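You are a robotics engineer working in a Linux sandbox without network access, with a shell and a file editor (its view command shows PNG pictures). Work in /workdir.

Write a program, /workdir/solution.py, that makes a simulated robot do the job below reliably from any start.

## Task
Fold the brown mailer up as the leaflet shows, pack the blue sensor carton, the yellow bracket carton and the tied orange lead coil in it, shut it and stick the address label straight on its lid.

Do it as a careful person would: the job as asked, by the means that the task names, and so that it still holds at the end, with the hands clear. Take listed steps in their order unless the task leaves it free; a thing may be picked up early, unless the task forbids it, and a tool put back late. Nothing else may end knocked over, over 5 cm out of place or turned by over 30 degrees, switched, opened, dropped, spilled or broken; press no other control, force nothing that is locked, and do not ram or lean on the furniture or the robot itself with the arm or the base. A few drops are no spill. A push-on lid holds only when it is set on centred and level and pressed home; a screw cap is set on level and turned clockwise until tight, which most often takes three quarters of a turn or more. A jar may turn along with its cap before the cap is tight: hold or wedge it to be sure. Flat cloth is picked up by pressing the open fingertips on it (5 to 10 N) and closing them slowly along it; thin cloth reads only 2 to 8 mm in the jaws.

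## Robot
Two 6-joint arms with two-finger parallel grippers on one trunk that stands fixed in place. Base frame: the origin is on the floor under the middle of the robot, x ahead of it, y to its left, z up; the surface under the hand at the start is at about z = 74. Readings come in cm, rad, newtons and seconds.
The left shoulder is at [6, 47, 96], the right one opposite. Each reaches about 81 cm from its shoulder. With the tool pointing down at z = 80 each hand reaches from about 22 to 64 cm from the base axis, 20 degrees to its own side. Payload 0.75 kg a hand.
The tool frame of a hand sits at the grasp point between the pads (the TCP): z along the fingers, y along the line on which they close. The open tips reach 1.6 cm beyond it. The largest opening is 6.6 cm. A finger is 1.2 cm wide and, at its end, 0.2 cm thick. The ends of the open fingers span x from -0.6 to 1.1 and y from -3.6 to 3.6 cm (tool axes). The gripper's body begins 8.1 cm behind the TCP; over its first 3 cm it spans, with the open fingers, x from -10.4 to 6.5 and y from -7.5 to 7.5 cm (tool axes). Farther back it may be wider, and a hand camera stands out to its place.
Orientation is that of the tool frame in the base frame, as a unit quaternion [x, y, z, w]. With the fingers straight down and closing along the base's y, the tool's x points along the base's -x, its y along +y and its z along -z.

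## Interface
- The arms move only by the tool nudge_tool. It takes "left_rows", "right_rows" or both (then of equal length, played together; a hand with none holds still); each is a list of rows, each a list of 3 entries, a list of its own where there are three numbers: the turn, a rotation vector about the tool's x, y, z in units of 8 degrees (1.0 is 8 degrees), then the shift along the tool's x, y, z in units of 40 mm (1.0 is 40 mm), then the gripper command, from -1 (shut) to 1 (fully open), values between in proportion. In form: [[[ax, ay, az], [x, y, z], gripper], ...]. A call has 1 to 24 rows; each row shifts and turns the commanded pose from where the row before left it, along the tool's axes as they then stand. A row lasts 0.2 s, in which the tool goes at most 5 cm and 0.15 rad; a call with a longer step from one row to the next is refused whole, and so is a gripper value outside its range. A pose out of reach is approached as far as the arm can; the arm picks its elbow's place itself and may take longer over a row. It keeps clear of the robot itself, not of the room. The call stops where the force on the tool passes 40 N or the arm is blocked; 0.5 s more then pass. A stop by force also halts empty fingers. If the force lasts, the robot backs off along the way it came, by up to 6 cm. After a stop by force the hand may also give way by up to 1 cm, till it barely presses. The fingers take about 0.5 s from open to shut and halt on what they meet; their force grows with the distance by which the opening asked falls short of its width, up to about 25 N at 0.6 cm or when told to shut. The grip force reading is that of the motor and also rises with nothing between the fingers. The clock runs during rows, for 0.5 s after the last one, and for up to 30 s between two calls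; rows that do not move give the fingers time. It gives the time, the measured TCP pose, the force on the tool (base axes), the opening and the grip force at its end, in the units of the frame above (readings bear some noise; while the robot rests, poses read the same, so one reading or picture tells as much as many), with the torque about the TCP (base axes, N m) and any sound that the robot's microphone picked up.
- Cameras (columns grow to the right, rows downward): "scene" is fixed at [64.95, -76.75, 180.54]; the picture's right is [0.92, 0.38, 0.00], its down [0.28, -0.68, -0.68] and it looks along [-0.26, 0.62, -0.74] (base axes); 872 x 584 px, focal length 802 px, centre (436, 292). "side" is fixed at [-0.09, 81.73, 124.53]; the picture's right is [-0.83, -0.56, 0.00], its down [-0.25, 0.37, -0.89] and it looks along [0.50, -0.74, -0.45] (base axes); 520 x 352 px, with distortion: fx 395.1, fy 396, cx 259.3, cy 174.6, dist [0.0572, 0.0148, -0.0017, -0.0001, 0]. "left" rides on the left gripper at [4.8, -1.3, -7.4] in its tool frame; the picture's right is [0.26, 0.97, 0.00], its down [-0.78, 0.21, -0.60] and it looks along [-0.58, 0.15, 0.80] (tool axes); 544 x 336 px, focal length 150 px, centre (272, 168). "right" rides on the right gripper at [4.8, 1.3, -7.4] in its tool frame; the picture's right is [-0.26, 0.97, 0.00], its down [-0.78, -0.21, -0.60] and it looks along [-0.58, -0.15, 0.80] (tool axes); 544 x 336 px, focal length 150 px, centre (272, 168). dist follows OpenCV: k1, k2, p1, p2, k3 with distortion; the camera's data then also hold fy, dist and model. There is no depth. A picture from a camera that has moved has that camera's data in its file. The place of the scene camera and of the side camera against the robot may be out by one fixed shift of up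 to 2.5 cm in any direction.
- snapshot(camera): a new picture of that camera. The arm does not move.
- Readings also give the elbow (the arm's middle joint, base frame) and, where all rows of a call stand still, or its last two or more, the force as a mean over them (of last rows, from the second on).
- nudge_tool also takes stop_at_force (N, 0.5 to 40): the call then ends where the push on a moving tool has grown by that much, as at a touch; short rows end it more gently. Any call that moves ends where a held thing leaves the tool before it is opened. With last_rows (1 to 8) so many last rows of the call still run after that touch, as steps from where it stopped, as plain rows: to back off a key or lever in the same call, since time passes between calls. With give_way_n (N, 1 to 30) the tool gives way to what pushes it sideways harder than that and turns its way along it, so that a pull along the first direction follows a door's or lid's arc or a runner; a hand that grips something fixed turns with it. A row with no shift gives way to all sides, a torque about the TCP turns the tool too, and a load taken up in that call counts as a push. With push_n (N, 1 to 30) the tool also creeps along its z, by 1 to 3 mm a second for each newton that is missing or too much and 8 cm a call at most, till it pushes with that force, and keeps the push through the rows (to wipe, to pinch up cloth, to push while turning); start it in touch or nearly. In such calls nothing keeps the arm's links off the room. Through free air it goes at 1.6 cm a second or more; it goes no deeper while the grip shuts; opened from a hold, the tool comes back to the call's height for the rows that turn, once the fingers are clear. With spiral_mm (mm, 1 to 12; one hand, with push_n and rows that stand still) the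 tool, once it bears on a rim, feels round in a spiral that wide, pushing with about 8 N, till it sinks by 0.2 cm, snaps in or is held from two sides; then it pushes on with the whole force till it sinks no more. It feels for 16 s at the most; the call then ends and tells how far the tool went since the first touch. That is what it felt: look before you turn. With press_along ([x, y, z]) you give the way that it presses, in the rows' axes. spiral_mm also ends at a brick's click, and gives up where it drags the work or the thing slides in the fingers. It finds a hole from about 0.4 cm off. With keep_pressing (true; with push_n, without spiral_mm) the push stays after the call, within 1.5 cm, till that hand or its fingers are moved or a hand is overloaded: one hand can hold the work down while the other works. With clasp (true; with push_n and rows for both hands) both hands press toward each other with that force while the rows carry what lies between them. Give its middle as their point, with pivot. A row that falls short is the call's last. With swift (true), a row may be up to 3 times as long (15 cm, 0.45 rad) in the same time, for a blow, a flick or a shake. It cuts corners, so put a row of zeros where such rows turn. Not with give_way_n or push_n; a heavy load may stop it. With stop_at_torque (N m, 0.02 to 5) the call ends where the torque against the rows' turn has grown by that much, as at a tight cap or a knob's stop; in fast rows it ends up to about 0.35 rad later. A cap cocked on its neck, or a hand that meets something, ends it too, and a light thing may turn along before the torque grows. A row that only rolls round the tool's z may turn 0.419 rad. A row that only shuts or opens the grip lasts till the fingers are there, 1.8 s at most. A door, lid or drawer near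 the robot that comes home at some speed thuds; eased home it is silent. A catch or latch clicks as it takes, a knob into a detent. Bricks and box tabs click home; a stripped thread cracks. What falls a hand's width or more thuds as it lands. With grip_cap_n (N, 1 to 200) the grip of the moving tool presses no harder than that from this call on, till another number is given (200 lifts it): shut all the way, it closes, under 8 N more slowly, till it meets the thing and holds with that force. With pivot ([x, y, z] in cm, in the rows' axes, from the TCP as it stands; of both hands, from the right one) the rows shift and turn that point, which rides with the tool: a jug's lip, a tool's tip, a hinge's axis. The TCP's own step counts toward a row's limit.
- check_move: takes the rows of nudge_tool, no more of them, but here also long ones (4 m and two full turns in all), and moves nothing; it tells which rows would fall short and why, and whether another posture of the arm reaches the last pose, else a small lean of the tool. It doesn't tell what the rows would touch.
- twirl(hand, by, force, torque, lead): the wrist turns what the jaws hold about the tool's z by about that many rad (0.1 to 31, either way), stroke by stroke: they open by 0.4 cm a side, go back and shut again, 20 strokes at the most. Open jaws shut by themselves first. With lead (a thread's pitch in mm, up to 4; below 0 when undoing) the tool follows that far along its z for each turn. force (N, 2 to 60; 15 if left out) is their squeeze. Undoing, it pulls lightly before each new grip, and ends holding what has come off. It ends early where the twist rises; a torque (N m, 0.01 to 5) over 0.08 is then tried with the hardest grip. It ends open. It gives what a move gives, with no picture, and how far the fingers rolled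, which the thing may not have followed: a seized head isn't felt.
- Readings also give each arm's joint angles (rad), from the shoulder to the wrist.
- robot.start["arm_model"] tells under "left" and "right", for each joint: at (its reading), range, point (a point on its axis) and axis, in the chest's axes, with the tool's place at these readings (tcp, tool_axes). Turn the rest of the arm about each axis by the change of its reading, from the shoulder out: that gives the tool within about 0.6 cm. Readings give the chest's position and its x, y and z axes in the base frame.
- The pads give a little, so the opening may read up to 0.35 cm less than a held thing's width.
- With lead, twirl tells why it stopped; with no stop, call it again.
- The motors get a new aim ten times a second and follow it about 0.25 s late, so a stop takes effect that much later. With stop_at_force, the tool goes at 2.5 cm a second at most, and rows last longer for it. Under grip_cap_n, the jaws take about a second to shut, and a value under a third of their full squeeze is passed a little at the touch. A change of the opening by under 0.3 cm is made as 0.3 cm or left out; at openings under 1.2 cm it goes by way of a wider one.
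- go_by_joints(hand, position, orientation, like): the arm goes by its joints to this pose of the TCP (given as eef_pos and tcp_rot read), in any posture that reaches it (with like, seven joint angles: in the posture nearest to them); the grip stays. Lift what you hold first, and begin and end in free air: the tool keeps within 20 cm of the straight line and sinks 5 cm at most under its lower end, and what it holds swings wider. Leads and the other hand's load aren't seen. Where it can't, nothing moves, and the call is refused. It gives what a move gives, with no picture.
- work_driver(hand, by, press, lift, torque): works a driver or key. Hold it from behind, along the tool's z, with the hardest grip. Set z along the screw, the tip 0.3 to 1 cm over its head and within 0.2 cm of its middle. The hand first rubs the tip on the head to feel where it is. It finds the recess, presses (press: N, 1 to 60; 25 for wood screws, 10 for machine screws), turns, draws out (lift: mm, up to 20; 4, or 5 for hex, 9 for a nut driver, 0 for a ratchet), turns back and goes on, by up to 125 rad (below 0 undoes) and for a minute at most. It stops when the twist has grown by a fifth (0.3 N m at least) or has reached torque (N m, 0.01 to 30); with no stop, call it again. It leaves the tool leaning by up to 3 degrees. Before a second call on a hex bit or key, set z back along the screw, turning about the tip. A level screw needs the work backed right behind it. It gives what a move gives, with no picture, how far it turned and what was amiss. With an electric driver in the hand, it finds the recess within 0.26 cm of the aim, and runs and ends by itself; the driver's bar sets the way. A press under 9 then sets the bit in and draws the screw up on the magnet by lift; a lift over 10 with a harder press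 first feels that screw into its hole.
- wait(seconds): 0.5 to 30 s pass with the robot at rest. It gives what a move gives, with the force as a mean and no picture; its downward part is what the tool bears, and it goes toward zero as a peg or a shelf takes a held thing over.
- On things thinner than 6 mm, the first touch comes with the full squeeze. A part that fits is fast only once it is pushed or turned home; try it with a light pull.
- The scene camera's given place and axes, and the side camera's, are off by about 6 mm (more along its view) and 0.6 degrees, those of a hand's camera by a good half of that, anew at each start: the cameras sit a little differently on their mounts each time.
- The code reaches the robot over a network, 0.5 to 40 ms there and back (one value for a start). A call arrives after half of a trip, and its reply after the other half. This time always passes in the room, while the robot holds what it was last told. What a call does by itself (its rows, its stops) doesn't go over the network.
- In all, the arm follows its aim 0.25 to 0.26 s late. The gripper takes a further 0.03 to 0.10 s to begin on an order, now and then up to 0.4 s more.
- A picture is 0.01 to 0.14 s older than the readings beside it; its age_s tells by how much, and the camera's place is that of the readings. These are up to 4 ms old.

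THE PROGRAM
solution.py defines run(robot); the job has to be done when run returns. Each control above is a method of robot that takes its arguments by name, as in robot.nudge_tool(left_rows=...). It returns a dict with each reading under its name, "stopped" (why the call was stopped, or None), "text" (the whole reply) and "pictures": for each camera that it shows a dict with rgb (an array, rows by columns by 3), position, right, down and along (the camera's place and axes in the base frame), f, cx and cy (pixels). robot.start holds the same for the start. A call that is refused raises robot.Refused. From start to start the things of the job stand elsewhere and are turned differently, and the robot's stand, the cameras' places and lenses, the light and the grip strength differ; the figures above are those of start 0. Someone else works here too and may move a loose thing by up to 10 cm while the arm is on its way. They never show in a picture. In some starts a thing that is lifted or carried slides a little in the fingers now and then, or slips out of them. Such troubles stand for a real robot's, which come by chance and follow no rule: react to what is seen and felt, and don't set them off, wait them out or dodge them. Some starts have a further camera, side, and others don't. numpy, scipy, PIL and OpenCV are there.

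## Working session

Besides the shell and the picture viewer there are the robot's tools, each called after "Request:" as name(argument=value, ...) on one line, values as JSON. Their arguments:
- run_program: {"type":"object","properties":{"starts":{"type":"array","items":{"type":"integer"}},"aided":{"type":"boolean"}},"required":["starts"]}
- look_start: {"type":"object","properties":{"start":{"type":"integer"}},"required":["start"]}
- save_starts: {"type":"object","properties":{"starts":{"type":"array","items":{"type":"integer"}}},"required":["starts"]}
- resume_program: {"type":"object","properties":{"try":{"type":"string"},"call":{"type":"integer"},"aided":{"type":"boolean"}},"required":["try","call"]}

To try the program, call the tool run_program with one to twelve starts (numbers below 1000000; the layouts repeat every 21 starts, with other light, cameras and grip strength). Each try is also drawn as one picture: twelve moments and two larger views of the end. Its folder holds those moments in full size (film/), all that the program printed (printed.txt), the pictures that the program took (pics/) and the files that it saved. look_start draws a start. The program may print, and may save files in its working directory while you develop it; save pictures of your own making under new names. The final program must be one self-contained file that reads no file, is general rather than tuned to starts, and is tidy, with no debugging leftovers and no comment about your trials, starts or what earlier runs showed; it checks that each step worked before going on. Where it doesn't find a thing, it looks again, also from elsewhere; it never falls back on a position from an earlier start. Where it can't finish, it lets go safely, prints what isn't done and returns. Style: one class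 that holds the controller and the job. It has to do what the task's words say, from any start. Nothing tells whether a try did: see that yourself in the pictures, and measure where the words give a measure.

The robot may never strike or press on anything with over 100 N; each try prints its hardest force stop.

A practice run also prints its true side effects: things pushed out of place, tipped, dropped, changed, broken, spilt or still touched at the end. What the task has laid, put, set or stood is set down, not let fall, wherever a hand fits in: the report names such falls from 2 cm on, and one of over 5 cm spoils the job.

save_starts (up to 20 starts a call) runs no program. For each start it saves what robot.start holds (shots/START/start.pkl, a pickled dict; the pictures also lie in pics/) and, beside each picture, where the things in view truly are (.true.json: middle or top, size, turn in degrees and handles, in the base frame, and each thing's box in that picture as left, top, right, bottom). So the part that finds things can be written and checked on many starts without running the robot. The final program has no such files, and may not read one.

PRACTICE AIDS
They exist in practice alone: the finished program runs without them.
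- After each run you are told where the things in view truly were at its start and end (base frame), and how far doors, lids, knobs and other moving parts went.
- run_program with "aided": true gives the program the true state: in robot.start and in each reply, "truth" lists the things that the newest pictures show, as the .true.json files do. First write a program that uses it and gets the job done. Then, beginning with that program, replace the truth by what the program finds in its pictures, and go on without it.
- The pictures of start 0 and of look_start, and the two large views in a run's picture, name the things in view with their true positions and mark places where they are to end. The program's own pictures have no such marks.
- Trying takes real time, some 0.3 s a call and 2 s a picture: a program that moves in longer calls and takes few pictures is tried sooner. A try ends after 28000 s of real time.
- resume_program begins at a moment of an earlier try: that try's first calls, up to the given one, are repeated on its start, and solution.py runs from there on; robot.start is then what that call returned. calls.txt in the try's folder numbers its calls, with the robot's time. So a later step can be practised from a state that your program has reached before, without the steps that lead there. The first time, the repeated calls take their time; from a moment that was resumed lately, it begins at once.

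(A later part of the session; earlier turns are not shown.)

```bash
cd /workdir/src; cat p8.py dev.py xj.py mk.py ed.py
```

```text
    # ------------------------------------------------------------------ the job

    def gaze_both(self, middle, u, v, distance, side, lean):
        """Bring each hand's camera to bear on a spot on its own side of a place (base frame)."""
        self.move({hand: self.from_base(self.gaze(middle + SQUARE @ [hand * u, v, 0], distance, SQUARE @ inward(hand, lean, side)))
                   for hand in NAME})

    def rest(self, hand):
        """Take a hand up and out to its own side."""
        self.move({hand: [dict(p=self.tip(hand) * [1, 1, 0] + max(self.tip(hand)[2], 16) * UP, F=[0, 0, 0]),
                          self.from_base(dict(p=[34, 3 - hand * 24, BENCH_Z + 20], R=SQUARE @ inward(hand, 20), gap=OPEN))]})

    def locate_blank(self, views):
        """Find the flat blank anywhere on the bench: in these views or, failing that, in new ones."""
        for y in (0, 8, -8, None):
            found = self.find_blank(views)
            if found:
                self.state[PLACE] = found
                self.expect(shift=2.5, yaw=4)
                return
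            if y is not None:
                self.gaze_both(np.array([36, y, BENCH_Z]), 15, 0, 26, -90, 5)
                views = [self.snap(hand) for hand in NAME]
        raise RuntimeError('the blank is nowhere to be seen')

    def survey(self):
        """Find the blank, learn from it where the hands truly are, and find the goods."""
        self.views = [self.prepare(hand, dict(self.last['pictures'][NAME[hand]])) for hand in NAME]
        self.measure_bench(self.views)
        self.locate_blank(self.views)
        for posture in ((15, 0, 24, -90, 5), (15, 3, 20, 0, 10), (13, 0, 20, 90, 5), (15, -3, 22, 0, 15), (6, 3, 16, -90, 25), (2, -5, 20, -90, 45)):
            self.gaze_both(np.clip(self.world(5 * V), [36, -5, 0], [max(self.leaflet - 24, 37), 8, 99]), *posture)
            views = [self.snap(hand) for hand in NAME]
            for view in views:
                self.sight_fingertips(view)
                if not self.absorb(view):
                    self.locate_blank(views)
                    self.absorb(view)
            self.views += views
        self.measure_bench(self.views[2:])
        self.log('bench', self.bench_edge, self.leaflet)  #D
        self.rest(RIGHT)
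        self.find_goods(*GOODS)

    def overview(self, flat=False):
        """Look at the mailer with both hands; where it is not as expected, search more widely."""
        for attempt in range(3):
            self.gaze_both(self.world(4 * V * flat + 2 * UP), 9, -4 - 2 * flat, 15 + 5 * attempt, -90, 40)
            views = [self.snap(hand) for hand in NAME]
            if sum([self.absorb(view) for view in views]) > (attempt < 1):
                return
            if flat:
                self.locate_blank(views)
            else:
                self.expect(shift=1 + 3 * attempt, yaw=3 + 6 * attempt)
        raise RuntimeError('the mailer is not where it should be')

    def starting_x(self):
        return np.clip(min(self.leaflet - 28.5, max(self.bench_edge + 9, 32)), 30, 36.3)

    def working_x(self):
        return np.clip(self.bench_edge + 10, 41, 43.5)

    def clear_bench(self):
        """Move the goods out of the way of the folding, and to where they can be taken for packing."""
        pivots = np.array([self.world(4 * V)[:2], [self.working_x() + 4, 6], [self.starting_x() + 4, 9]])
        for name in sorted(GOODS, key=lambda name: -self.goods[name][0][1]) * 3:
            place = self.goods[name][0][:2]
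            in_the_way = np.linalg.norm(pivots - place, axis=1).min() < 29.5 or abs(place[0] - self.working_x()) < 10 and place[1] < 46
            if in_the_way or not self.choose_grip(name, False):
                self.park(name)

    def place_blank(self):
        """Drag the blank square to the robot, its lid just short of the leaflet."""
        goal = np.array([self.starting_x(), 9, -np.pi / 2])
        for _ in range(8):
            self.overview(flat=True)
            miss = goal - self.state[PLACE]
            if np.abs(miss[:2]).max() < 1.2 and abs(wrap(miss[2])) < .07:
                self.state[PLACE[2]] = goal[2] - wrap(miss[2])
                return
            self.drag(*goal[:2])
        raise RuntimeError('the blank would not slide to its place')

    def raise_wall(self, end):
        """Stand the back (+1) or the front (-1) wall up."""
        wall, ear = WALL[end], WALL[end] + ' ear'
        for _ in range(4):
            frame = inward(RIGHT, 0, 90, pitch=10 * (self.state[PLACE[0]] > 37))
            self.go(RIGHT, [9, -2, 12], frame, gap=OPEN)
            self.hold(RIGHT, 5.6, -1.5, frame, OPEN)
            self.expect(shift=.2, yaw=1)
            self.inspect(LEFT, [-10, 5 * end, 0])
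            angle = self.pinch_ear(end)
            if angle:
                self.crank_wall(end, angle, self.working_x(), 6)
                self.expect({wall: 85, (ear, LEFT): -25, (ear, RIGHT): -12}, 10, shift=.7, yaw=3)
                self.expect({'lid': 0}, 3)
            else:
                self.let_go(LEFT)
                self.expect({(ear, LEFT): 15}, 15, shift=.5, yaw=2)
            self.rise(RIGHT, height=13)
            self.overview()
            self.peek()  #D
            if self.angle(wall) > 70:
                return
            if self.angle(wall) > 15:
                break
        raise RuntimeError(f'the {wall} wall does not stand')

    def fold_ears(self, hand):
        """Fold both ears of a side in, while the other hand holds the other side's flap down."""
        frame = inward(-hand, 12, 180)
        self.go(-hand, [-hand * 19, -2, 12], frame, gap=OPEN)
        self.hold(-hand, -hand * 18.5, 0, frame, OPEN)
        for end, wall in WALL.items():
            self.fold_ear(hand, end)
            self.peek('after')  #D
            self.expect({(wall + ' ear', hand): 82}, 8, shift=.3, yaw=1)
        self.expect({name: self.angle(name) - 3 for name in WALL.values()}, 5)
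        self.rise(-hand)
        self.overview()

    def take_front(self, hand):
        for _ in range(3):
            if self.pinch_front(hand):
                return
            self.let_go(hand)
            self.expect({'front': self.angle('front')}, 6, shift=1, yaw=3)
            self.overview()
        raise RuntimeError('the front wall could not be gripped')

    def lock_side(self, hand):
        """Roll a side wall over its ears and lock it, while the other hand holds the mailer by its front wall."""
        flap, raised, self.clicks = [(part, hand) for part in ('outer', 'ridge', 'inner')], False, 0
        for _ in range(4):
            self.take_front(-hand)
            self.slide(-hand, *((self.working_x() - 1, 11.3) if hand == RIGHT else (self.working_x() + .5, 6)))
            self.expect({'front': 89}, 2, shift=.5, yaw=2)
            self.inspect(hand, [hand * 11, -3, 2])
            for _ in range(2):
                if hand == LEFT and self.angle('back') < 85:
                    self.pull_back(hand)
                    self.inspect(hand, [hand * 11, -3, 2])
            if not raised:
                self.get_under(hand, 21.3 if hand == LEFT else 9.5)
            raised |= self.roll_wall(hand, ROLL_AGAIN if raised else ROLL_OVER) > .6
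            if self.clicks:
                break
            self.let_go(-hand)
            self.expect(zip(flap, np.multiply(raised, (60, 45, 75))), 5 + 15 * raised, shift=1, yaw=3)
            self.expect({wall: self.angle(wall) - 2 for wall in WALL.values()}, 5)
            self.overview()
        else:
            raise RuntimeError(f'the {NAME[hand]} wall did not lock')
        self.expect({**dict(zip(flap, (90, 80, 99))), ('front ear', hand): 90, ('back ear', hand): 90}, .5)
        if hand == RIGHT:
            self.rest(hand)
            self.slide(-hand, 39.5, 2.5)
        self.let_go(-hand)
        self.expect({'back': 88}, 3, shift=.5, yaw=1.5)
        self.overview()

    def pack_goods(self):
        self.packing = True
        self.rest(RIGHT)
        for name in GOODS:
            self.pack(name)
        self.ferry(FREE, SQUARE @ inward(LEFT, 10, 180), 14)

    def shut(self):
        """Crease the tuck, put the wings in, and shut the lid with the tuck inside the front wall."""
        self.expect({'lid': 0}, 2, shift=.5, yaw=2)
        self.gaze_both(self.world(7 * UP), 7, -2, 15, -90, 45)
        self.look(*NAME)
        if not self.crease_tuck(LEFT):
            raise RuntimeError('the tuck could not be gripped')
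        self.expect({'tuck': 46}, 6, shift=.3, yaw=1)
        self.go(LEFT, [-16, 0, 24], inward(LEFT, 25, 0))
        self.ck('creased')  #D
        if not self.enter_wings():
            raise RuntimeError('the wings could not be gripped')
        self.expect({'lid': 50, 'tuck': 38}, 6, shift=.8, yaw=3)
        self.inspect(LEFT, [-4, -2, 8], 40, 13)
        self.ck('wings')  #D
        self.close_lid(LEFT)
        self.go(RIGHT, [20, -3, 16], inward(RIGHT, 20))
        self.expect({'lid': 72, 'tuck': 100}, 4, shift=.8, yaw=3)
        self.inspect(LEFT, [-4, -2, 6], 45, 15)
        self.peek()  #D
        home = self.press_lid(LEFT)
        self.expect({'lid': 90}, 5, shift=.5, yaw=2)
        self.expect({'tuck': 89}, 1)
        self.inspect(LEFT, [-4, -2, 6], 45, 15)
        self.peek()  #D
        if not home or self.lid_angle() < 83:
            raise RuntimeError('the lid is not shut')

    def stick_label(self):
        """Take the label off its feeder, stick it on the lid, and check that it sits straight."""
        for _ in range(3):
            seen = self.find_label()
            if not seen:
                raise RuntimeError('the label is not on its feeder')
            self.lab('found')  #D
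            swing = self.take_label(*seen)
            self.ck('label')  #D
            if self.lay_label(swing):
                break
        else:
            raise RuntimeError('the label could not be peeled off')
        self.rub_label()
        self.move({LEFT: self.gaze(LABEL_PLACE, 12, inward(LEFT, 25))})
        view, axes = self.snap(LEFT), self.mailer_frame()[1] @ turn(UP, 90)
        self.absorb(view)
        seen = self.see_label(view, self.world(LABEL_PLACE), axes, 3)
        self.lab('end')  #D
        if not seen or abs(seen[1][:, 0] @ axes[:, 1]) > .1:
            raise RuntimeError('the label is not seen straight on the lid')

    def steps(self):
        return (('find the blank and the goods', self.survey), ('move the goods aside', self.clear_bench),
                ('lay the blank square', self.place_blank),
                ('raise the back wall', lambda: self.raise_wall(1)), ('raise the front wall', lambda: self.raise_wall(-1)),
                ('fold the left ears in', lambda: self.fold_ears(LEFT)), ('fold the right ears in', lambda: self.fold_ears(RIGHT)),
                ('lock the left wall', lambda: self.lock_side(LEFT)), ('lock the right wall', lambda: self.lock_side(RIGHT)),
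                ('pack the goods', self.pack_goods), ('shut the lid', self.shut), ('stick the label on', self.stick_label))

    # dev harness
    def log(self,*a):
        with open('log.txt','a') as f: f.write(' '.join(str(x) for x in a)+'\n')
    def heard(self):
        s=[v for k,v in self.last.items() if 'sound' in k or 'hear' in k]
        if s: self.log('   SOUND',self.robot.n,s)
    def short(self,n): return n if isinstance(n,str) else n[0].replace('front ','f').replace('back ','b')+'LR'[n[1]>0]
    def true_state(self):
        th={t['name']:t for t in self.robot.truth};m=th.get('brown mailer');ang={}
        for n in CREASE:
            k=n if isinstance(n,str) else NAME[n[1]]+' '+n[0]
            k=k.replace('outer','outer wall').replace('inner','inner wall').replace('ridge','wall top').replace('wing','lid wing').replace('tuck','tuck flap')
            if k in('front','back'):k+=' wall'
            if 'brown mailer '+k in th: ang[n]=th['brown mailer '+k]['now']
        return m,ang
    def tell(self,tag=''):
        m,ang=self.true_state()
        if m: self.log(f' #{self.robot.n} pic{self.robot.pics} {tag} TRUE',m['centre'][:2],m['yaw'],'tilt %s'%m['tilt'] if m['tilt'] else '',' '.join(f'{self.short(n)}={a:.0f}' for n,a in ang.items() if abs(a)>1.5 and not(getattr(self,"quiet",0) and n not in("lid","tuck") and n[0]!="wing")))
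    def peek(self,tag='',cam='scene'):
        self.robot.snapshot(camera=cam)
        if getattr(self,'quiet',0):
            T={t['name']:t for t in self.robot.truth}
            for c in('left','right'):
                if not all('brown mailer '+k in T for k in('lid','tuck flap','left lid wing','right lid wing')):
                    self.robot.snapshot(camera=c);T.update({t['name']:t for t in self.robot.truth})
            self.robot.truth=list(T.values())
        self.tell(tag)
    def seen(self,view,state,miss,fits):
        m,ang=self.true_state();im=cv2.resize(np.ascontiguousarray(view['rgb'][...,::-1]),None,fx=2,fy=2,interpolation=cv2.INTER_CUBIC)
        for P,c in zip(self.dbg,((0,0,255),(0,255,0))):
            for p in P: cv2.circle(im,tuple(int(x) for x in np.clip(p*2+1,-99,2000)),1,c,-1)
        os.makedirs('fit',exist_ok=True);cv2.imwrite('fit/%03d.jpg'%self.robot.pics,im)
        e=state[PLACE]*[1,1,180/np.pi]
        self.log(f' look pic{self.robot.pics} {NAME[view["hand"]][0]}','ok' if fits else 'BAD',len(miss),'%.2f'%(np.median(np.abs(miss)) if len(miss) else 9),e.round(1),('err %s'%(e-[*m['centre'][:2],m['yaw']]).round(1)) if m else '',
            ' '.join(f'{self.short(n)}={np.degrees(state[i]):.0f}'+(f'({ang[n]:.0f})' if n in ang else '') for n,i in CREASE.items() if abs(state[i])>.06 or abs(ang.get(n,0))>3))
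    def rep(self,tag,*hands,finger=0):
        for h in hands:
            self.log(f'  {self.robot.n} t={self.last["time"]:.0f} {tag} {NAME[h][0]} tip',self.tip(h,finger).round(1),'err',(self.pose(h)[0]-self.pose(h,self.aim[h])[0]).round(1),'F',self.felt(h).round(0),'gap',self.opening(h),self.last[NAME[h]+'_finger_force'])
    def cheat(self):
        m,ang=self.true_state();self.state[PLACE]=[*m['centre'][:2],np.radians(m['yaw'])]
    def ck(self,name):
        d={k:v for k,v in self.__dict__.items() if k not in('robot','last','dbg','views','tips')};d['views']=[];d['tips']=[]
        pickle.dump((self.robot.n,self.robot.pics,d),open(f'ck_{name}.pkl','wb'));self.log('== ck',name,self.robot.n,'t=%.0f'%self.last['time'])

import os,pickle,base64,zlib,traceback
np.set_printoptions(precision=2,suppress=True,linewidth=200)
class Rec:
    def __init__(s,r):
        s._r=r;s.start=r.start;s.Refused=r.Refused;s._f=open('rec.pkl','wb');s.n=0;s.pics=0;s.truth=r.start.get('truth',[])
    def __getattr__(s,n):
        def f(**kw):
            out=getattr(s._r,n)(**kw);s.n+=1
            if out.get('pictures'): s.pics+=1;s.truth=out.get('truth',[])
            pickle.dump((s.n,n,kw,{k:v for k,v in out.items() if k!='pictures'}),s._f);s._f.flush();return out
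        return f
def run(robot):
    r=Rec(robot)
    if RESUME:
        b=MailerJob.__new__(MailerJob);r.n,r.pics,d=pickle.loads(zlib.decompress(base64.b64decode(RESUME)));b.clicks=0;b.packing=False;b.slack={};b.__dict__.update(d);b.robot=r
        b.last=robot.start if 'left_eef_pos' in robot.start else r.wait(seconds=.5)
    else: b=MailerJob(r)
    try: experiment(b)
    except Exception: b.log('EXC',*[l.strip() for l in traceback.format_exc().split('\n') if 'File' in l or 'Error' in l or 'Refused' in l][1:])
    b.log('end t=%.0f calls %d'%(b.last['time'],r.n))
def told(b,*names):
    for n in names:
        t=[t for t in b.robot.truth if n in t['name']]
        if n in b.goods:
            m,a=b.goods[n];b.log('  goods',b.robot.n,'pic',b.robot.pics,n[:6],m[:2].round(1),getattr(b,'fits',''),*(('err',(m-t[0]['centre'])[:2].round(1),round((np.degrees(np.arctan2(a[1,0],a[0,0]))-t[0]['yaw'])%180-90),'z',t[0]['centre'][2],'tilt',t[0]['tilt'],'loc',b.local(t[0]['centre'])[:2].round(1)) if t else ()))
def lab(b,tag='',cams=()):
    for c in cams: b.robot.snapshot(camera=c)
    t=[t for t in b.robot.truth if t['name']=='address label']
    b.log(' ',b.robot.n,'label',tag,[[v for k,v in x.items() if k not in('name','box','size')] for x in t],'F',b.felt(RIGHT).round(),'gap',b.opening(RIGHT),'err',(b.pose(RIGHT)[0]-b.pose(RIGHT,b.aim[RIGHT])[0]).round(1))
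MailerJob.told=told;MailerJob.lab=lab
def experiment(b,upto=UPTO):
    for i,(what,step) in list(enumerate(b.steps()))[getattr(b,'stage',0):upto]:
        b.log('##',i,what);b.quiet=i>9;step();b.stage=i+1;b.ck('s%d'%(i+1))
    if upto>11:
        for h in NAME: b.rest(h)
        b.log('DONE')
# mk.py exp.py[:upto] [run_prefix ckname]
import sys,glob,base64,zlib,pickle
src=''.join(open(f).read() for f in sorted(glob.glob('/workdir/src/p[0-9].py')))+open('/workdir/src/dev.py').read()
res='';x,_,upto=sys.argv[1].partition(':')
if len(sys.argv)>2:
    f=glob.glob(f'/workdir/runs/{sys.argv[2]}*/ck_{sys.argv[3]}.pkl')[0];raw=open(f,'rb').read();res=base64.b64encode(zlib.compress(raw)).decode();print(f,'call',pickle.loads(raw)[0],len(res))
open('/workdir/solution.py','w').write(src+f'RESUME={res!r}\nUPTO={upto or 12}\n'+open(x).read())
compile(open('/workdir/solution.py').read(),'s','exec')
import re
def sub(f,a,b,n=1):
    s=open(f).read();assert s.count(a)>=1,(f,a);open(f,'w').write(s.replace(a,b) if n==0 else s.replace(a,b,n))
def fn(f,name,new):
    s=open(f).read();m=re.search(r'    (@staticmethod\n    )?def '+name+r'\(.*?(?=\n    def |\n    @static|\n    # ---|\Z)',s,re.S);assert m,name
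    open(f,'w').write(s[:m.start()]+new.strip('\n')+'\n'*bool(new.strip())+s[m.end()+(not new.strip()):])
```

```bash
cd /workdir/src; cat p2.py p4.py
```

```text
    # ------------------------------------------------------------------ seeing the mailer

    @staticmethod
    def stated_camera(picture):
        a, _, b = np.linalg.svd(np.array([picture['right'], picture['down'], picture['along']], float).T)
        return np.array(picture['position'], float), a @ b

    def snap(self, hand):
        """A hand camera's picture, with its joint readings and its warmth (red over blue) against the bench's."""
        view = dict(self.robot.snapshot(camera=NAME[hand])['pictures'][NAME[hand]])
        return self.prepare(hand, view)

    def prepare(self, hand, view):
        place, axes = self.stated_camera(view)
        frame = axes @ self.mount[hand][1].T
        view['hand'], view['q'] = hand, inverse(hand, place - frame @ self.mount[hand][0], frame)
        red, green, blue = np.log(cv2.GaussianBlur(view['rgb'].astype('f4'), (0, 0), .8) + 12).transpose(2, 0, 1)
        warm, view['green'], view['light'] = red - blue, green - (red + blue) / 2, green
        if hand not in self.cast:
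            bench = (warm < -.03) & (warm > -.45) & (green > 4.5)
            self.cast[hand] = np.median(warm[bench]) + .2, np.median(green[bench])
        view['warm'], view['light'] = warm - self.cast[hand][0], green - self.cast[hand][1]
        return view

    def camera(self, view, state):
        """The calibrated place and axes of a view's camera, and the twist that each of its states gives it."""
        hand = view['hand']
        error, wobble = state[HAND_STATE[hand]], state[WOBBLE]
        point, frame, axes, points = forward(hand, view['q'] + error[:6])
        place = point + error[6:9] + frame @ (self.mount[hand][0] + error[9:12]) + wobble[:3]
        sight = spin(wobble[3:]) @ frame @ spin(error[12:]) @ self.mount[hand][1]
        none, base = np.zeros((3, 3)), np.eye(3)
        twists = np.block([[axes, np.cross(points + error[6:9], axes)], [none, base], [none, frame.T],
                           [frame.T, np.cross(place, frame.T)], [none, base], [base, np.cross(place, base)]])
        return place, sight, twists

    def project(self, view, points, state=None):
        """Pixels and depths of points given in the base frame."""
        place, sight, _ = self.camera(view, self.state if state is None else state)
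        seen = (points - place) @ sight
        return seen[..., :2] / np.maximum(seen[..., 2:], .5) * view['f'] + [view['cx'] - .5, view['cy'] - .5], seen[..., 2]

    def on_plane(self, view, pixels, origin=BENCH_Z * UP, normal=UP):
        """Where the rays of pixels meet a plane (base frame)."""
        place, sight, _ = self.camera(view, self.state)
        flat = (np.asarray(pixels, float) - [view['cx'] - .5, view['cy'] - .5]) / view['f']
        rays = np.concatenate([flat, np.ones_like(flat[..., :1])], -1) @ sight.T
        return place + rays * ((origin - place) @ normal / np.minimum(rays @ normal, -1e-3))[..., None]

    def panels(self, state):
        """For each panel the turn and shift that take its flat outline to the base frame."""
        origin, axes = self.mailer_frame(state)
        placed = {'floor': (axes, origin + UP * CARD / 2)}
        for name, index in CREASE.items():
            parent, crease, axis, _ = PANELS[name]
            frame, shift = placed[parent]
            own = frame @ spin(axis, state[index])
            placed[name] = own, shift + (frame - own)[:, :2] @ crease
        return placed

    def angle(self, name):
        return np.degrees(self.state[CREASE[name]])

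    def on_panel(self, name, u, v, off=0.):
        """A point of a panel, given in the flat blank, as it stands now (mailer's frame)."""
        frame, shift = self.panels(self.state)[name]
        return self.local(frame @ [u, v, off] + shift)

    def expect(self, angles=(), spread=15., shift=0., yaw=0.):
        """Tell the estimator which creases have been worked, and how far the mailer may have slid."""
        for name, angle in dict(angles).items():
            self.state[CREASE[name]] = np.radians(angle)
            self.cover[CREASE[name]] = self.cover[:, CREASE[name]] = 0
            self.cover[CREASE[name], CREASE[name]] = np.radians(spread) ** 2
        self.cover[PLACE, PLACE] += np.square([shift, shift, np.radians(yaw)])

    def silhouette(self, view, state, scale=1):
        place, sight, _ = self.camera(view, state)
        mask = np.zeros(np.array(view['warm'].shape) // scale, 'u1')
        for name, (frame, shift) in self.panels(state).items():
            seen = (np.array(PANELS[name][3]) @ frame[:, :2].T + shift - place) @ sight
            if seen[:, 2].max() > 2:
                pixels = seen[:, :2] / np.maximum(seen[:, 2:], 1) * view['f'] + [view['cx'], view['cy']]
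                cv2.fillPoly(mask, [np.round((pixels / scale - .5) * 8).astype('i4')], 1, shift=3)
        return mask

    def card_votes(self, view):
        """Per pixel: +1 for card, -1 for what cannot hide card, 0 for the robot, the room's floor, goods and label."""
        warm, light = view['warm'], view['light']
        card = (warm > .17) & (warm < .95) & (np.abs(view['green'] - .05) < .13)
        other = ((warm < -.1) & (light > -.8)) | (light > .2)
        rows, columns = np.indices(warm.shape)
        bench = self.on_plane(view, np.dstack([columns, rows]))[..., 0] > self.bench_edge + 1
        count, patches, sizes, _ = cv2.connectedComponentsWithStats(other.astype('u1'))
        inside = self.silhouette(view, self.state) > 0
        enclosed = np.bincount(patches[inside], minlength=count) == sizes[:, 4]
        return np.where(card, 1. * bench, -1. * (other & ~(enclosed[patches] & self.packing))).astype('f4')

    def align(self, view, state):
        """Coarse search: vary the uncertain states until the silhouette covers the most card."""
        votes = cv2.resize(self.card_votes(view), None, fx=.5, fy=.5, interpolation=cv2.INTER_AREA)
        spread = np.sqrt(np.diag(self.cover))
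        slack = np.sqrt(np.diag(self.cover)[HAND_STATE[view['hand']][3]])
        spread[PLACE] = np.hypot(spread[PLACE], np.array([70, 70, 1.5]) * slack * (slack > .025))
        loose = [i for i in PLACE if spread[i] > (.02 if i == PLACE[2] else .3)] + [i for i in CREASE.values() if spread[i] > .08]

        def merit(trial):
            return (votes[self.silhouette(view, trial, 2) > 0].sum()
                    - 2 * np.square((trial - self.state)[loose] / spread[loose]).sum())

        best = merit(state)
        for reach in (1., .5, .25, .25, .12):
            for index in loose:
                for trial in state + np.outer(np.array([-3, -2, -1, 1, 2, 3]) * reach * spread[index], np.arange(len(state)) == index):
                    gain = merit(trial)
                    if gain > best:
                        best, state = gain, trial
        return state

    def rim(self, state):
        """Points along all panels' edges, their outward normals, their panels' normals, and the creases that move them."""
        points, normals, faces, moved = [], [], [], []
        for name, (frame, shift) in self.panels(state).items():
            chain, outline = np.zeros(len(state), bool), np.array(PANELS[name][3], float)
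            while name in CREASE:
                chain[CREASE[name]], name = True, PANELS[name][0]
            for a, b in zip(outline, np.roll(outline, -1, 0)):
                length = np.linalg.norm(b - a)
                if length > 1.2:
                    along = np.arange(.3, length - .29, .4)[:, None] / length
                    points.append((a + (b - a) * along) @ frame[:, :2].T + shift)
                    normals += [frame @ [b[1] - a[1], a[0] - b[0], 0] / length] * len(along)
                    faces += [frame[:, 2]] * len(along)
                    moved += [chain] * len(along)
        return np.vstack(points), np.array(normals), np.array(faces), np.array(moved)

    def edges(self, view, state, reach):
        """Match the model's silhouette to the picture's: the misses (px) and their gradients over the state."""
        place, sight, twists = self.camera(view, state)
        points, normals, faces, moved = self.rim(state)
        to_eye = place - points
        facing = np.sign((to_eye * faces).sum(1)) * np.where((to_eye * normals).sum(1) > 0, 0, 1)
        points = points + faces * facing[:, None] * CARD / 2
        pixels, depth = self.project(view, points, state)
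        along = self.project(view, points + .05 * np.cross(faces, normals), state)[0] - pixels
        out = along[:, ::-1] * [1, -1] / (np.linalg.norm(along, axis=1)[:, None] + 1e-9)
        out *= np.sign((out * (self.project(view, points + .05 * normals, state)[0] - pixels)).sum(1))[:, None]
        mask = self.silhouette(view, state)

        def read(image, offsets, order=1):
            at = pixels[:, None] + out[:, None] * offsets[..., None]
            return map_coordinates(image, [at[..., 1], at[..., 0]], order=order, cval=np.nan if order else 1)

        offsets = np.arange(-reach - 1, reach + 1.01, .25)
        profile = read(view['warm'], offsets)
        drop = np.nan_to_num(profile[:, :-8] - profile[:, 8:])
        miss = offsets[4:-4][drop.argmax(1)]
        beyond = miss[:, None] + 2.5
        warm, light = read(view['warm'], beyond)[:, 0], read(view['light'], beyond)[:, 0]
        wanted = (depth > 3) & ~read(mask, np.array([2.5, 4.5]), 0).any(1)
        found = (wanted & (drop.max(1) > .12) & (read(view['warm'], beyond - 5)[:, 0] > .12)
                 & (((warm < -.06) & (light > -.9)) | ((light > .1) & (warm < .2))))
        seen = (points - place) @ sight
        pull = np.c_[out, -(out * seen[:, :2]).sum(1) / np.maximum(depth, 1)] @ sight.T * (view['f'] / np.maximum(depth, 1))[:, None]
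        wrench = np.c_[np.cross(points, pull), pull]
        gradient = np.zeros((len(points), len(state)))
        gradient[:, np.r_[HAND_STATE[view['hand']], WOBBLE]] = -wrench @ twists.T
        gradient[:, PLACE] = np.c_[pull[:, :2], np.cross(points - self.mailer_frame(state)[0], pull)[:, 2]]
        placed = self.panels(state)
        for name, index in CREASE.items():
            frame, shift = placed[name]
            axis, point = frame @ PANELS[name][2], frame[:, :2] @ PANELS[name][1] + shift
            gradient[:, index] = wrench @ np.r_[axis, np.cross(point, axis)] * moved[:, index]
        self.dbg = pixels[wanted], (pixels + out * miss[:, None])[found]  #D
        return miss[found], gradient[found]

    def absorb(self, view):
        """Update the estimate from one view (an iterated Kalman step). False, and no change, if it does not fit."""
        self.state[WOBBLE], self.cover[WOBBLE], self.cover[:, WOBBLE] = 0, 0, 0
        self.cover[WOBBLE, WOBBLE] = np.square(WOBBLE_SPREAD)
        prior, state = np.linalg.inv(self.cover), self.align(view, self.state.copy())
        for reach in (12, 8, 6, 4, 3, 2, 2):
            miss, gradient = self.edges(view, state, reach)
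            if len(miss) < 25:
                self.seen(view, state, miss, False)  #D
                return False
            change = np.zeros(len(state))
            for _ in range(5):
                weight = 1 / (1 + np.square((miss - gradient @ change) / max(.6, reach / 4)))
                information = prior + gradient.T * weight @ gradient
                change = np.linalg.solve(information, gradient.T * weight @ miss + prior @ (self.state - state))
            state = state + change
        votes = self.card_votes(view)[self.silhouette(view, state) > 0]
        fits = np.median(np.abs(miss)) < .9 and (votes < 0).sum() < .08 * (votes > 0).sum()
        self.seen(view, state, miss, fits)  #D
        if fits:
            self.state, self.cover = state, np.linalg.inv(information)
        return fits

    def sight_fingertips(self, view):
        """Pin the camera's mount by the corners of the open fingers, where they stand out clearly."""
        hand = view['hand']
        place, sight, twists = self.camera(view, self.state)
        error = self.state[HAND_STATE[hand]]
        point, frame = forward(hand, view['q'] + error[:6])[:2]
        shifts = np.mgrid[-13:13.1:.5, -13:13.1:.5].reshape(2, -1).T
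        for side, borders in FINGER_BORDERS.items():
            corner = point + error[6:9] + frame @ (FINGER_CORNER * [1, -hand * side, 1])
            contrast = []
            for along, out in np.array(borders) * [-hand, 1]:
                line = (self.project(view, corner)[0] + shifts)[:, None] + np.linspace(.1, 1, 10)[:, None] * along
                bright, dark = (map_coordinates(view['light'], (line + k * out).T[::-1], order=1) for k in (1, -1))
                contrast.append(np.maximum(bright - dark, 0).mean(0))
            best = np.prod(contrast, 0).argmax()
            if min(c[best] for c in contrast) > .3:
                seen = (corner - place) @ sight
                pull = np.c_[np.eye(2), -seen[:2] / seen[2]] @ sight.T * view['f'] / seen[2]
                gradient = np.zeros((2, len(self.state)))
                gradient[:, HAND_STATE[hand][9:]] = -np.c_[np.cross(corner, pull), pull] @ twists[9:15].T
                self.tips.append((hand, side, self.project(view, corner)[0] + shifts[best], corner))  #D
                gain = self.cover @ gradient.T @ np.linalg.inv(gradient @ self.cover @ gradient.T + np.eye(2) * .5)
                self.state, self.cover = self.state + gain @ shifts[best], self.cover - gain @ gradient @ self.cover
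                place, sight, twists = self.camera(view, self.state)
                error = self.state[HAND_STATE[hand]]
                point, frame = forward(hand, view['q'] + error[:6])[:2]

    def look(self, *hands):
        return sum([self.absorb(self.snap(hand)) for hand in hands])

    @staticmethod
    def gaze(target, distance, frame):
        """A way point from which the hand's camera has the target in the clear part of its picture."""
        return dict(p=np.asarray(target, float) - frame @ [3.5, 0, distance], R=frame, gap=OPEN, F=[0, 0, 0])

    # ------------------------------------------------------------------ lid

    def lid_angle(self):
        """How far the lid has come from upright."""
        return self.angle('back') + self.angle('lid') - 90

    def enter_wings(self):
        """Pinch both wings, crank them square, and lower the lid by them until they are inside the side walls."""
        start = self.lid_angle()

        def bent(hand, wing, lid=start, radius=3., up=0., **way):
            frame, tilt, swing = inward(hand, 20, 0), turn(U, lid), turn(UP, -hand * wing)
            grip = [hand * 8.2, 0, 6.8 - 1.1 * hand] + swing @ (radius * hand * U - up * frame[:, 2])
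            return dict(way, p=LID_HINGE + tilt @ grip, R=tilt @ swing @ frame)

        self.move({hand: [bent(hand, 0, radius=7, up=8, gap=4.5), bent(hand, 0, up=5), bent(hand, 0, step=1)] for hand in NAME})
        self.move({hand: [dict(gap=0, rows=3), dict(rows=2)] for hand in NAME}, free=False)
        self.rep('wings', *NAME)  #D
        self.peek()  #D
        held = min(map(self.opening, NAME)) > .08
        if held:
            self.move({hand: [bent(hand, wing) for wing in np.linspace(6, 93, 15)] for hand in NAME}, free=False)
            self.rep('square', *NAME)  #D
            self.peek()  #D
            self.move({hand: [bent(hand, 93, lid, F=turn(U, lid) @ (-3 * UP), rows=2) for lid in np.linspace(start, 52, 10)]
                       for hand in NAME}, free=False)
            self.rep('lowered', *NAME)  #D
            self.peek()  #D
        wing, lid = (93, 52) if held else (0, start)
        for hand in (RIGHT, LEFT):
            clear = bent(hand, wing, lid, 3, 3.2 + hand)
            self.move({hand: [dict(F=[0, 0, 0]), dict(gap=2, rows=3), clear, dict(p=clear['p'] + 6 * hand * U + UP),
                              dict(p=[hand * 18, -3, 13], R=inward(hand, 0, pitch=10))]}, step=2, free=False)
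            if hand == RIGHT and held:
                self.expect({('wing', side): 90 for side in NAME}, 1, shift=.7, yaw=2)
                self.expect({'lid': 52}, 4)
                self.inspect(hand, [6, -1, 7], 55, 11)
                self.peek()  #D
                self.ck('lowered')  #D
                self.pin_lid(hand)
        return held

    def pin_lid(self, hand):
        """Hold the mailer with one fingertip on its side wall, against the wing, and the half-shut lid with the other."""
        way = dict(finger=-hand, R=inward(hand, 62), gap=OPEN)
        self.move({hand: [dict(way, p=[hand * 12, 1, 8]), dict(way, p=[hand * 7.5, 1, 7.6], step=.8), dict(rows=2)]}, free=False)
        self.rep('at wing', hand, finger=-hand)  #D
        self.peek()  #D
        self.land(hand, [hand * 7.5, 1, 6.3], -hand)
        pinned = self.tip(hand, -hand)[2] > 5.4
        if pinned:
            self.move({hand: [dict(F=-16 * UP, rows=3), dict(gap=5.2, finger=-hand, rows=3)]}, free=False)
        self.rep('pinned', hand, finger=-hand)  #D
        self.peek()  #D
        return pinned

    def on_lid(self, lid, tuck, radius, along):
        """A point on the tuck, that far from its crease, at these angles of lid (from upright) and tuck."""
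        return LID_HINGE + turn(U, lid) @ (LID_LENGTH * UP + radius * turn(U, tuck) @ UP) + along * U

    def crease_tuck(self, hand):
        """Pinch the tuck from above and crank it over, bearing down through the lid so that the mailer stays put."""
        lid = self.lid_angle()

        def bent(angle, radius=3., **way):
            return dict(way, p=self.on_lid(lid, angle, radius, hand), R=turn(U, lid + angle) @ inward(hand, 20, 0))

        self.move({hand: [bent(0, 9, gap=4.5), bent(0, 6), bent(0, step=1)]})
        self.move({hand: [dict(gap=0, rows=3), dict(rows=2)]}, free=False)
        held = self.opening(hand) > .08
        self.rep('tuck', hand)  #D
        if held:
            self.move({hand: [bent(0, F=-6 * UP, rows=2)] + [bent(a) for a in range(6, 85, 6)]}, free=False)
            self.last = self.robot.wait(seconds=4)
            self.rep('cranked', hand)  #D
            self.peek()  #D
            self.move({hand: [bent(a) for a in range(78, 45, -6)] + [dict(F=[0, 0, 0])]}, free=False)
        self.move({hand: [dict(gap=3, rows=3), bent(48 * held, 8.5)]}, free=False)
        return held

    def close_lid(self, hand):
        """Squeeze lid and tuck into a wedge between the fingers, swing it into the mailer, and press the lid home."""
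        start = self.lid_angle()

        def wedge(lid, tuck, gap, radius=3.6, **way):
            frame = turn(U, lid - np.interp(tuck, (30, 120), (45, 29))) @ inward(hand, 0, 0)
            return dict(way, p=self.on_lid(lid, tuck, radius, hand), finger=hand, gap=gap, R=frame)

        self.move({hand: [dict(wedge(start, 30, OPEN), p=self.on_lid(start, 0, 5, hand) + 4 * UP), wedge(start, 15, OPEN)]}, step=2)
        for part in (((30, OPEN), (45, OPEN), (60, OPEN), (75, 6.3), (90, 5.6)), ((105, 4.8), (120, 3.9))):
            self.move({hand: [wedge(start, t, gap) for t, gap in part]}, step=.5, free=False)
            self.rep('wedge', hand, finger=hand)  #D
            self.peek()  #D
        for lids in np.linspace(start, 72, 5)[1:].reshape(2, 2):
            self.move({hand: [wedge(lid, 120, 3.9, rows=2) for lid in lids]}, free=False)
            self.rep(lids[-1], hand, finger=hand)  #D
            self.peek()  #D
        self.ck('entered')  #D
        self.settle(hand)
        self.move({hand: [dict(gap=OPEN, rows=3), dict(p=self.tip(hand) - 6 * self.pose(hand)[1][:, 2])]}, free=False)
        self.peek('opened')  #D
        self.rise(*NAME, height=13)

    def press_lid(self, hand):
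        """Press the front of the lid down with closed fingertips. True if it went home."""
        self.move({hand: [dict(p=[0, -2.8, 13], R=inward(hand, 30, 0), gap=0), dict(p=[0, -2.9, 10])]})
        self.move({hand: [dict(p=[0, -3.4, 6.2], step=.5), dict(F=-9 * UP, rows=3), dict(rows=3)]}, free=False)
        self.rep('pressed', hand)  #D
        home = self.tip(hand)[2] < 6.8
        self.rise(hand, height=11)
        return home
```

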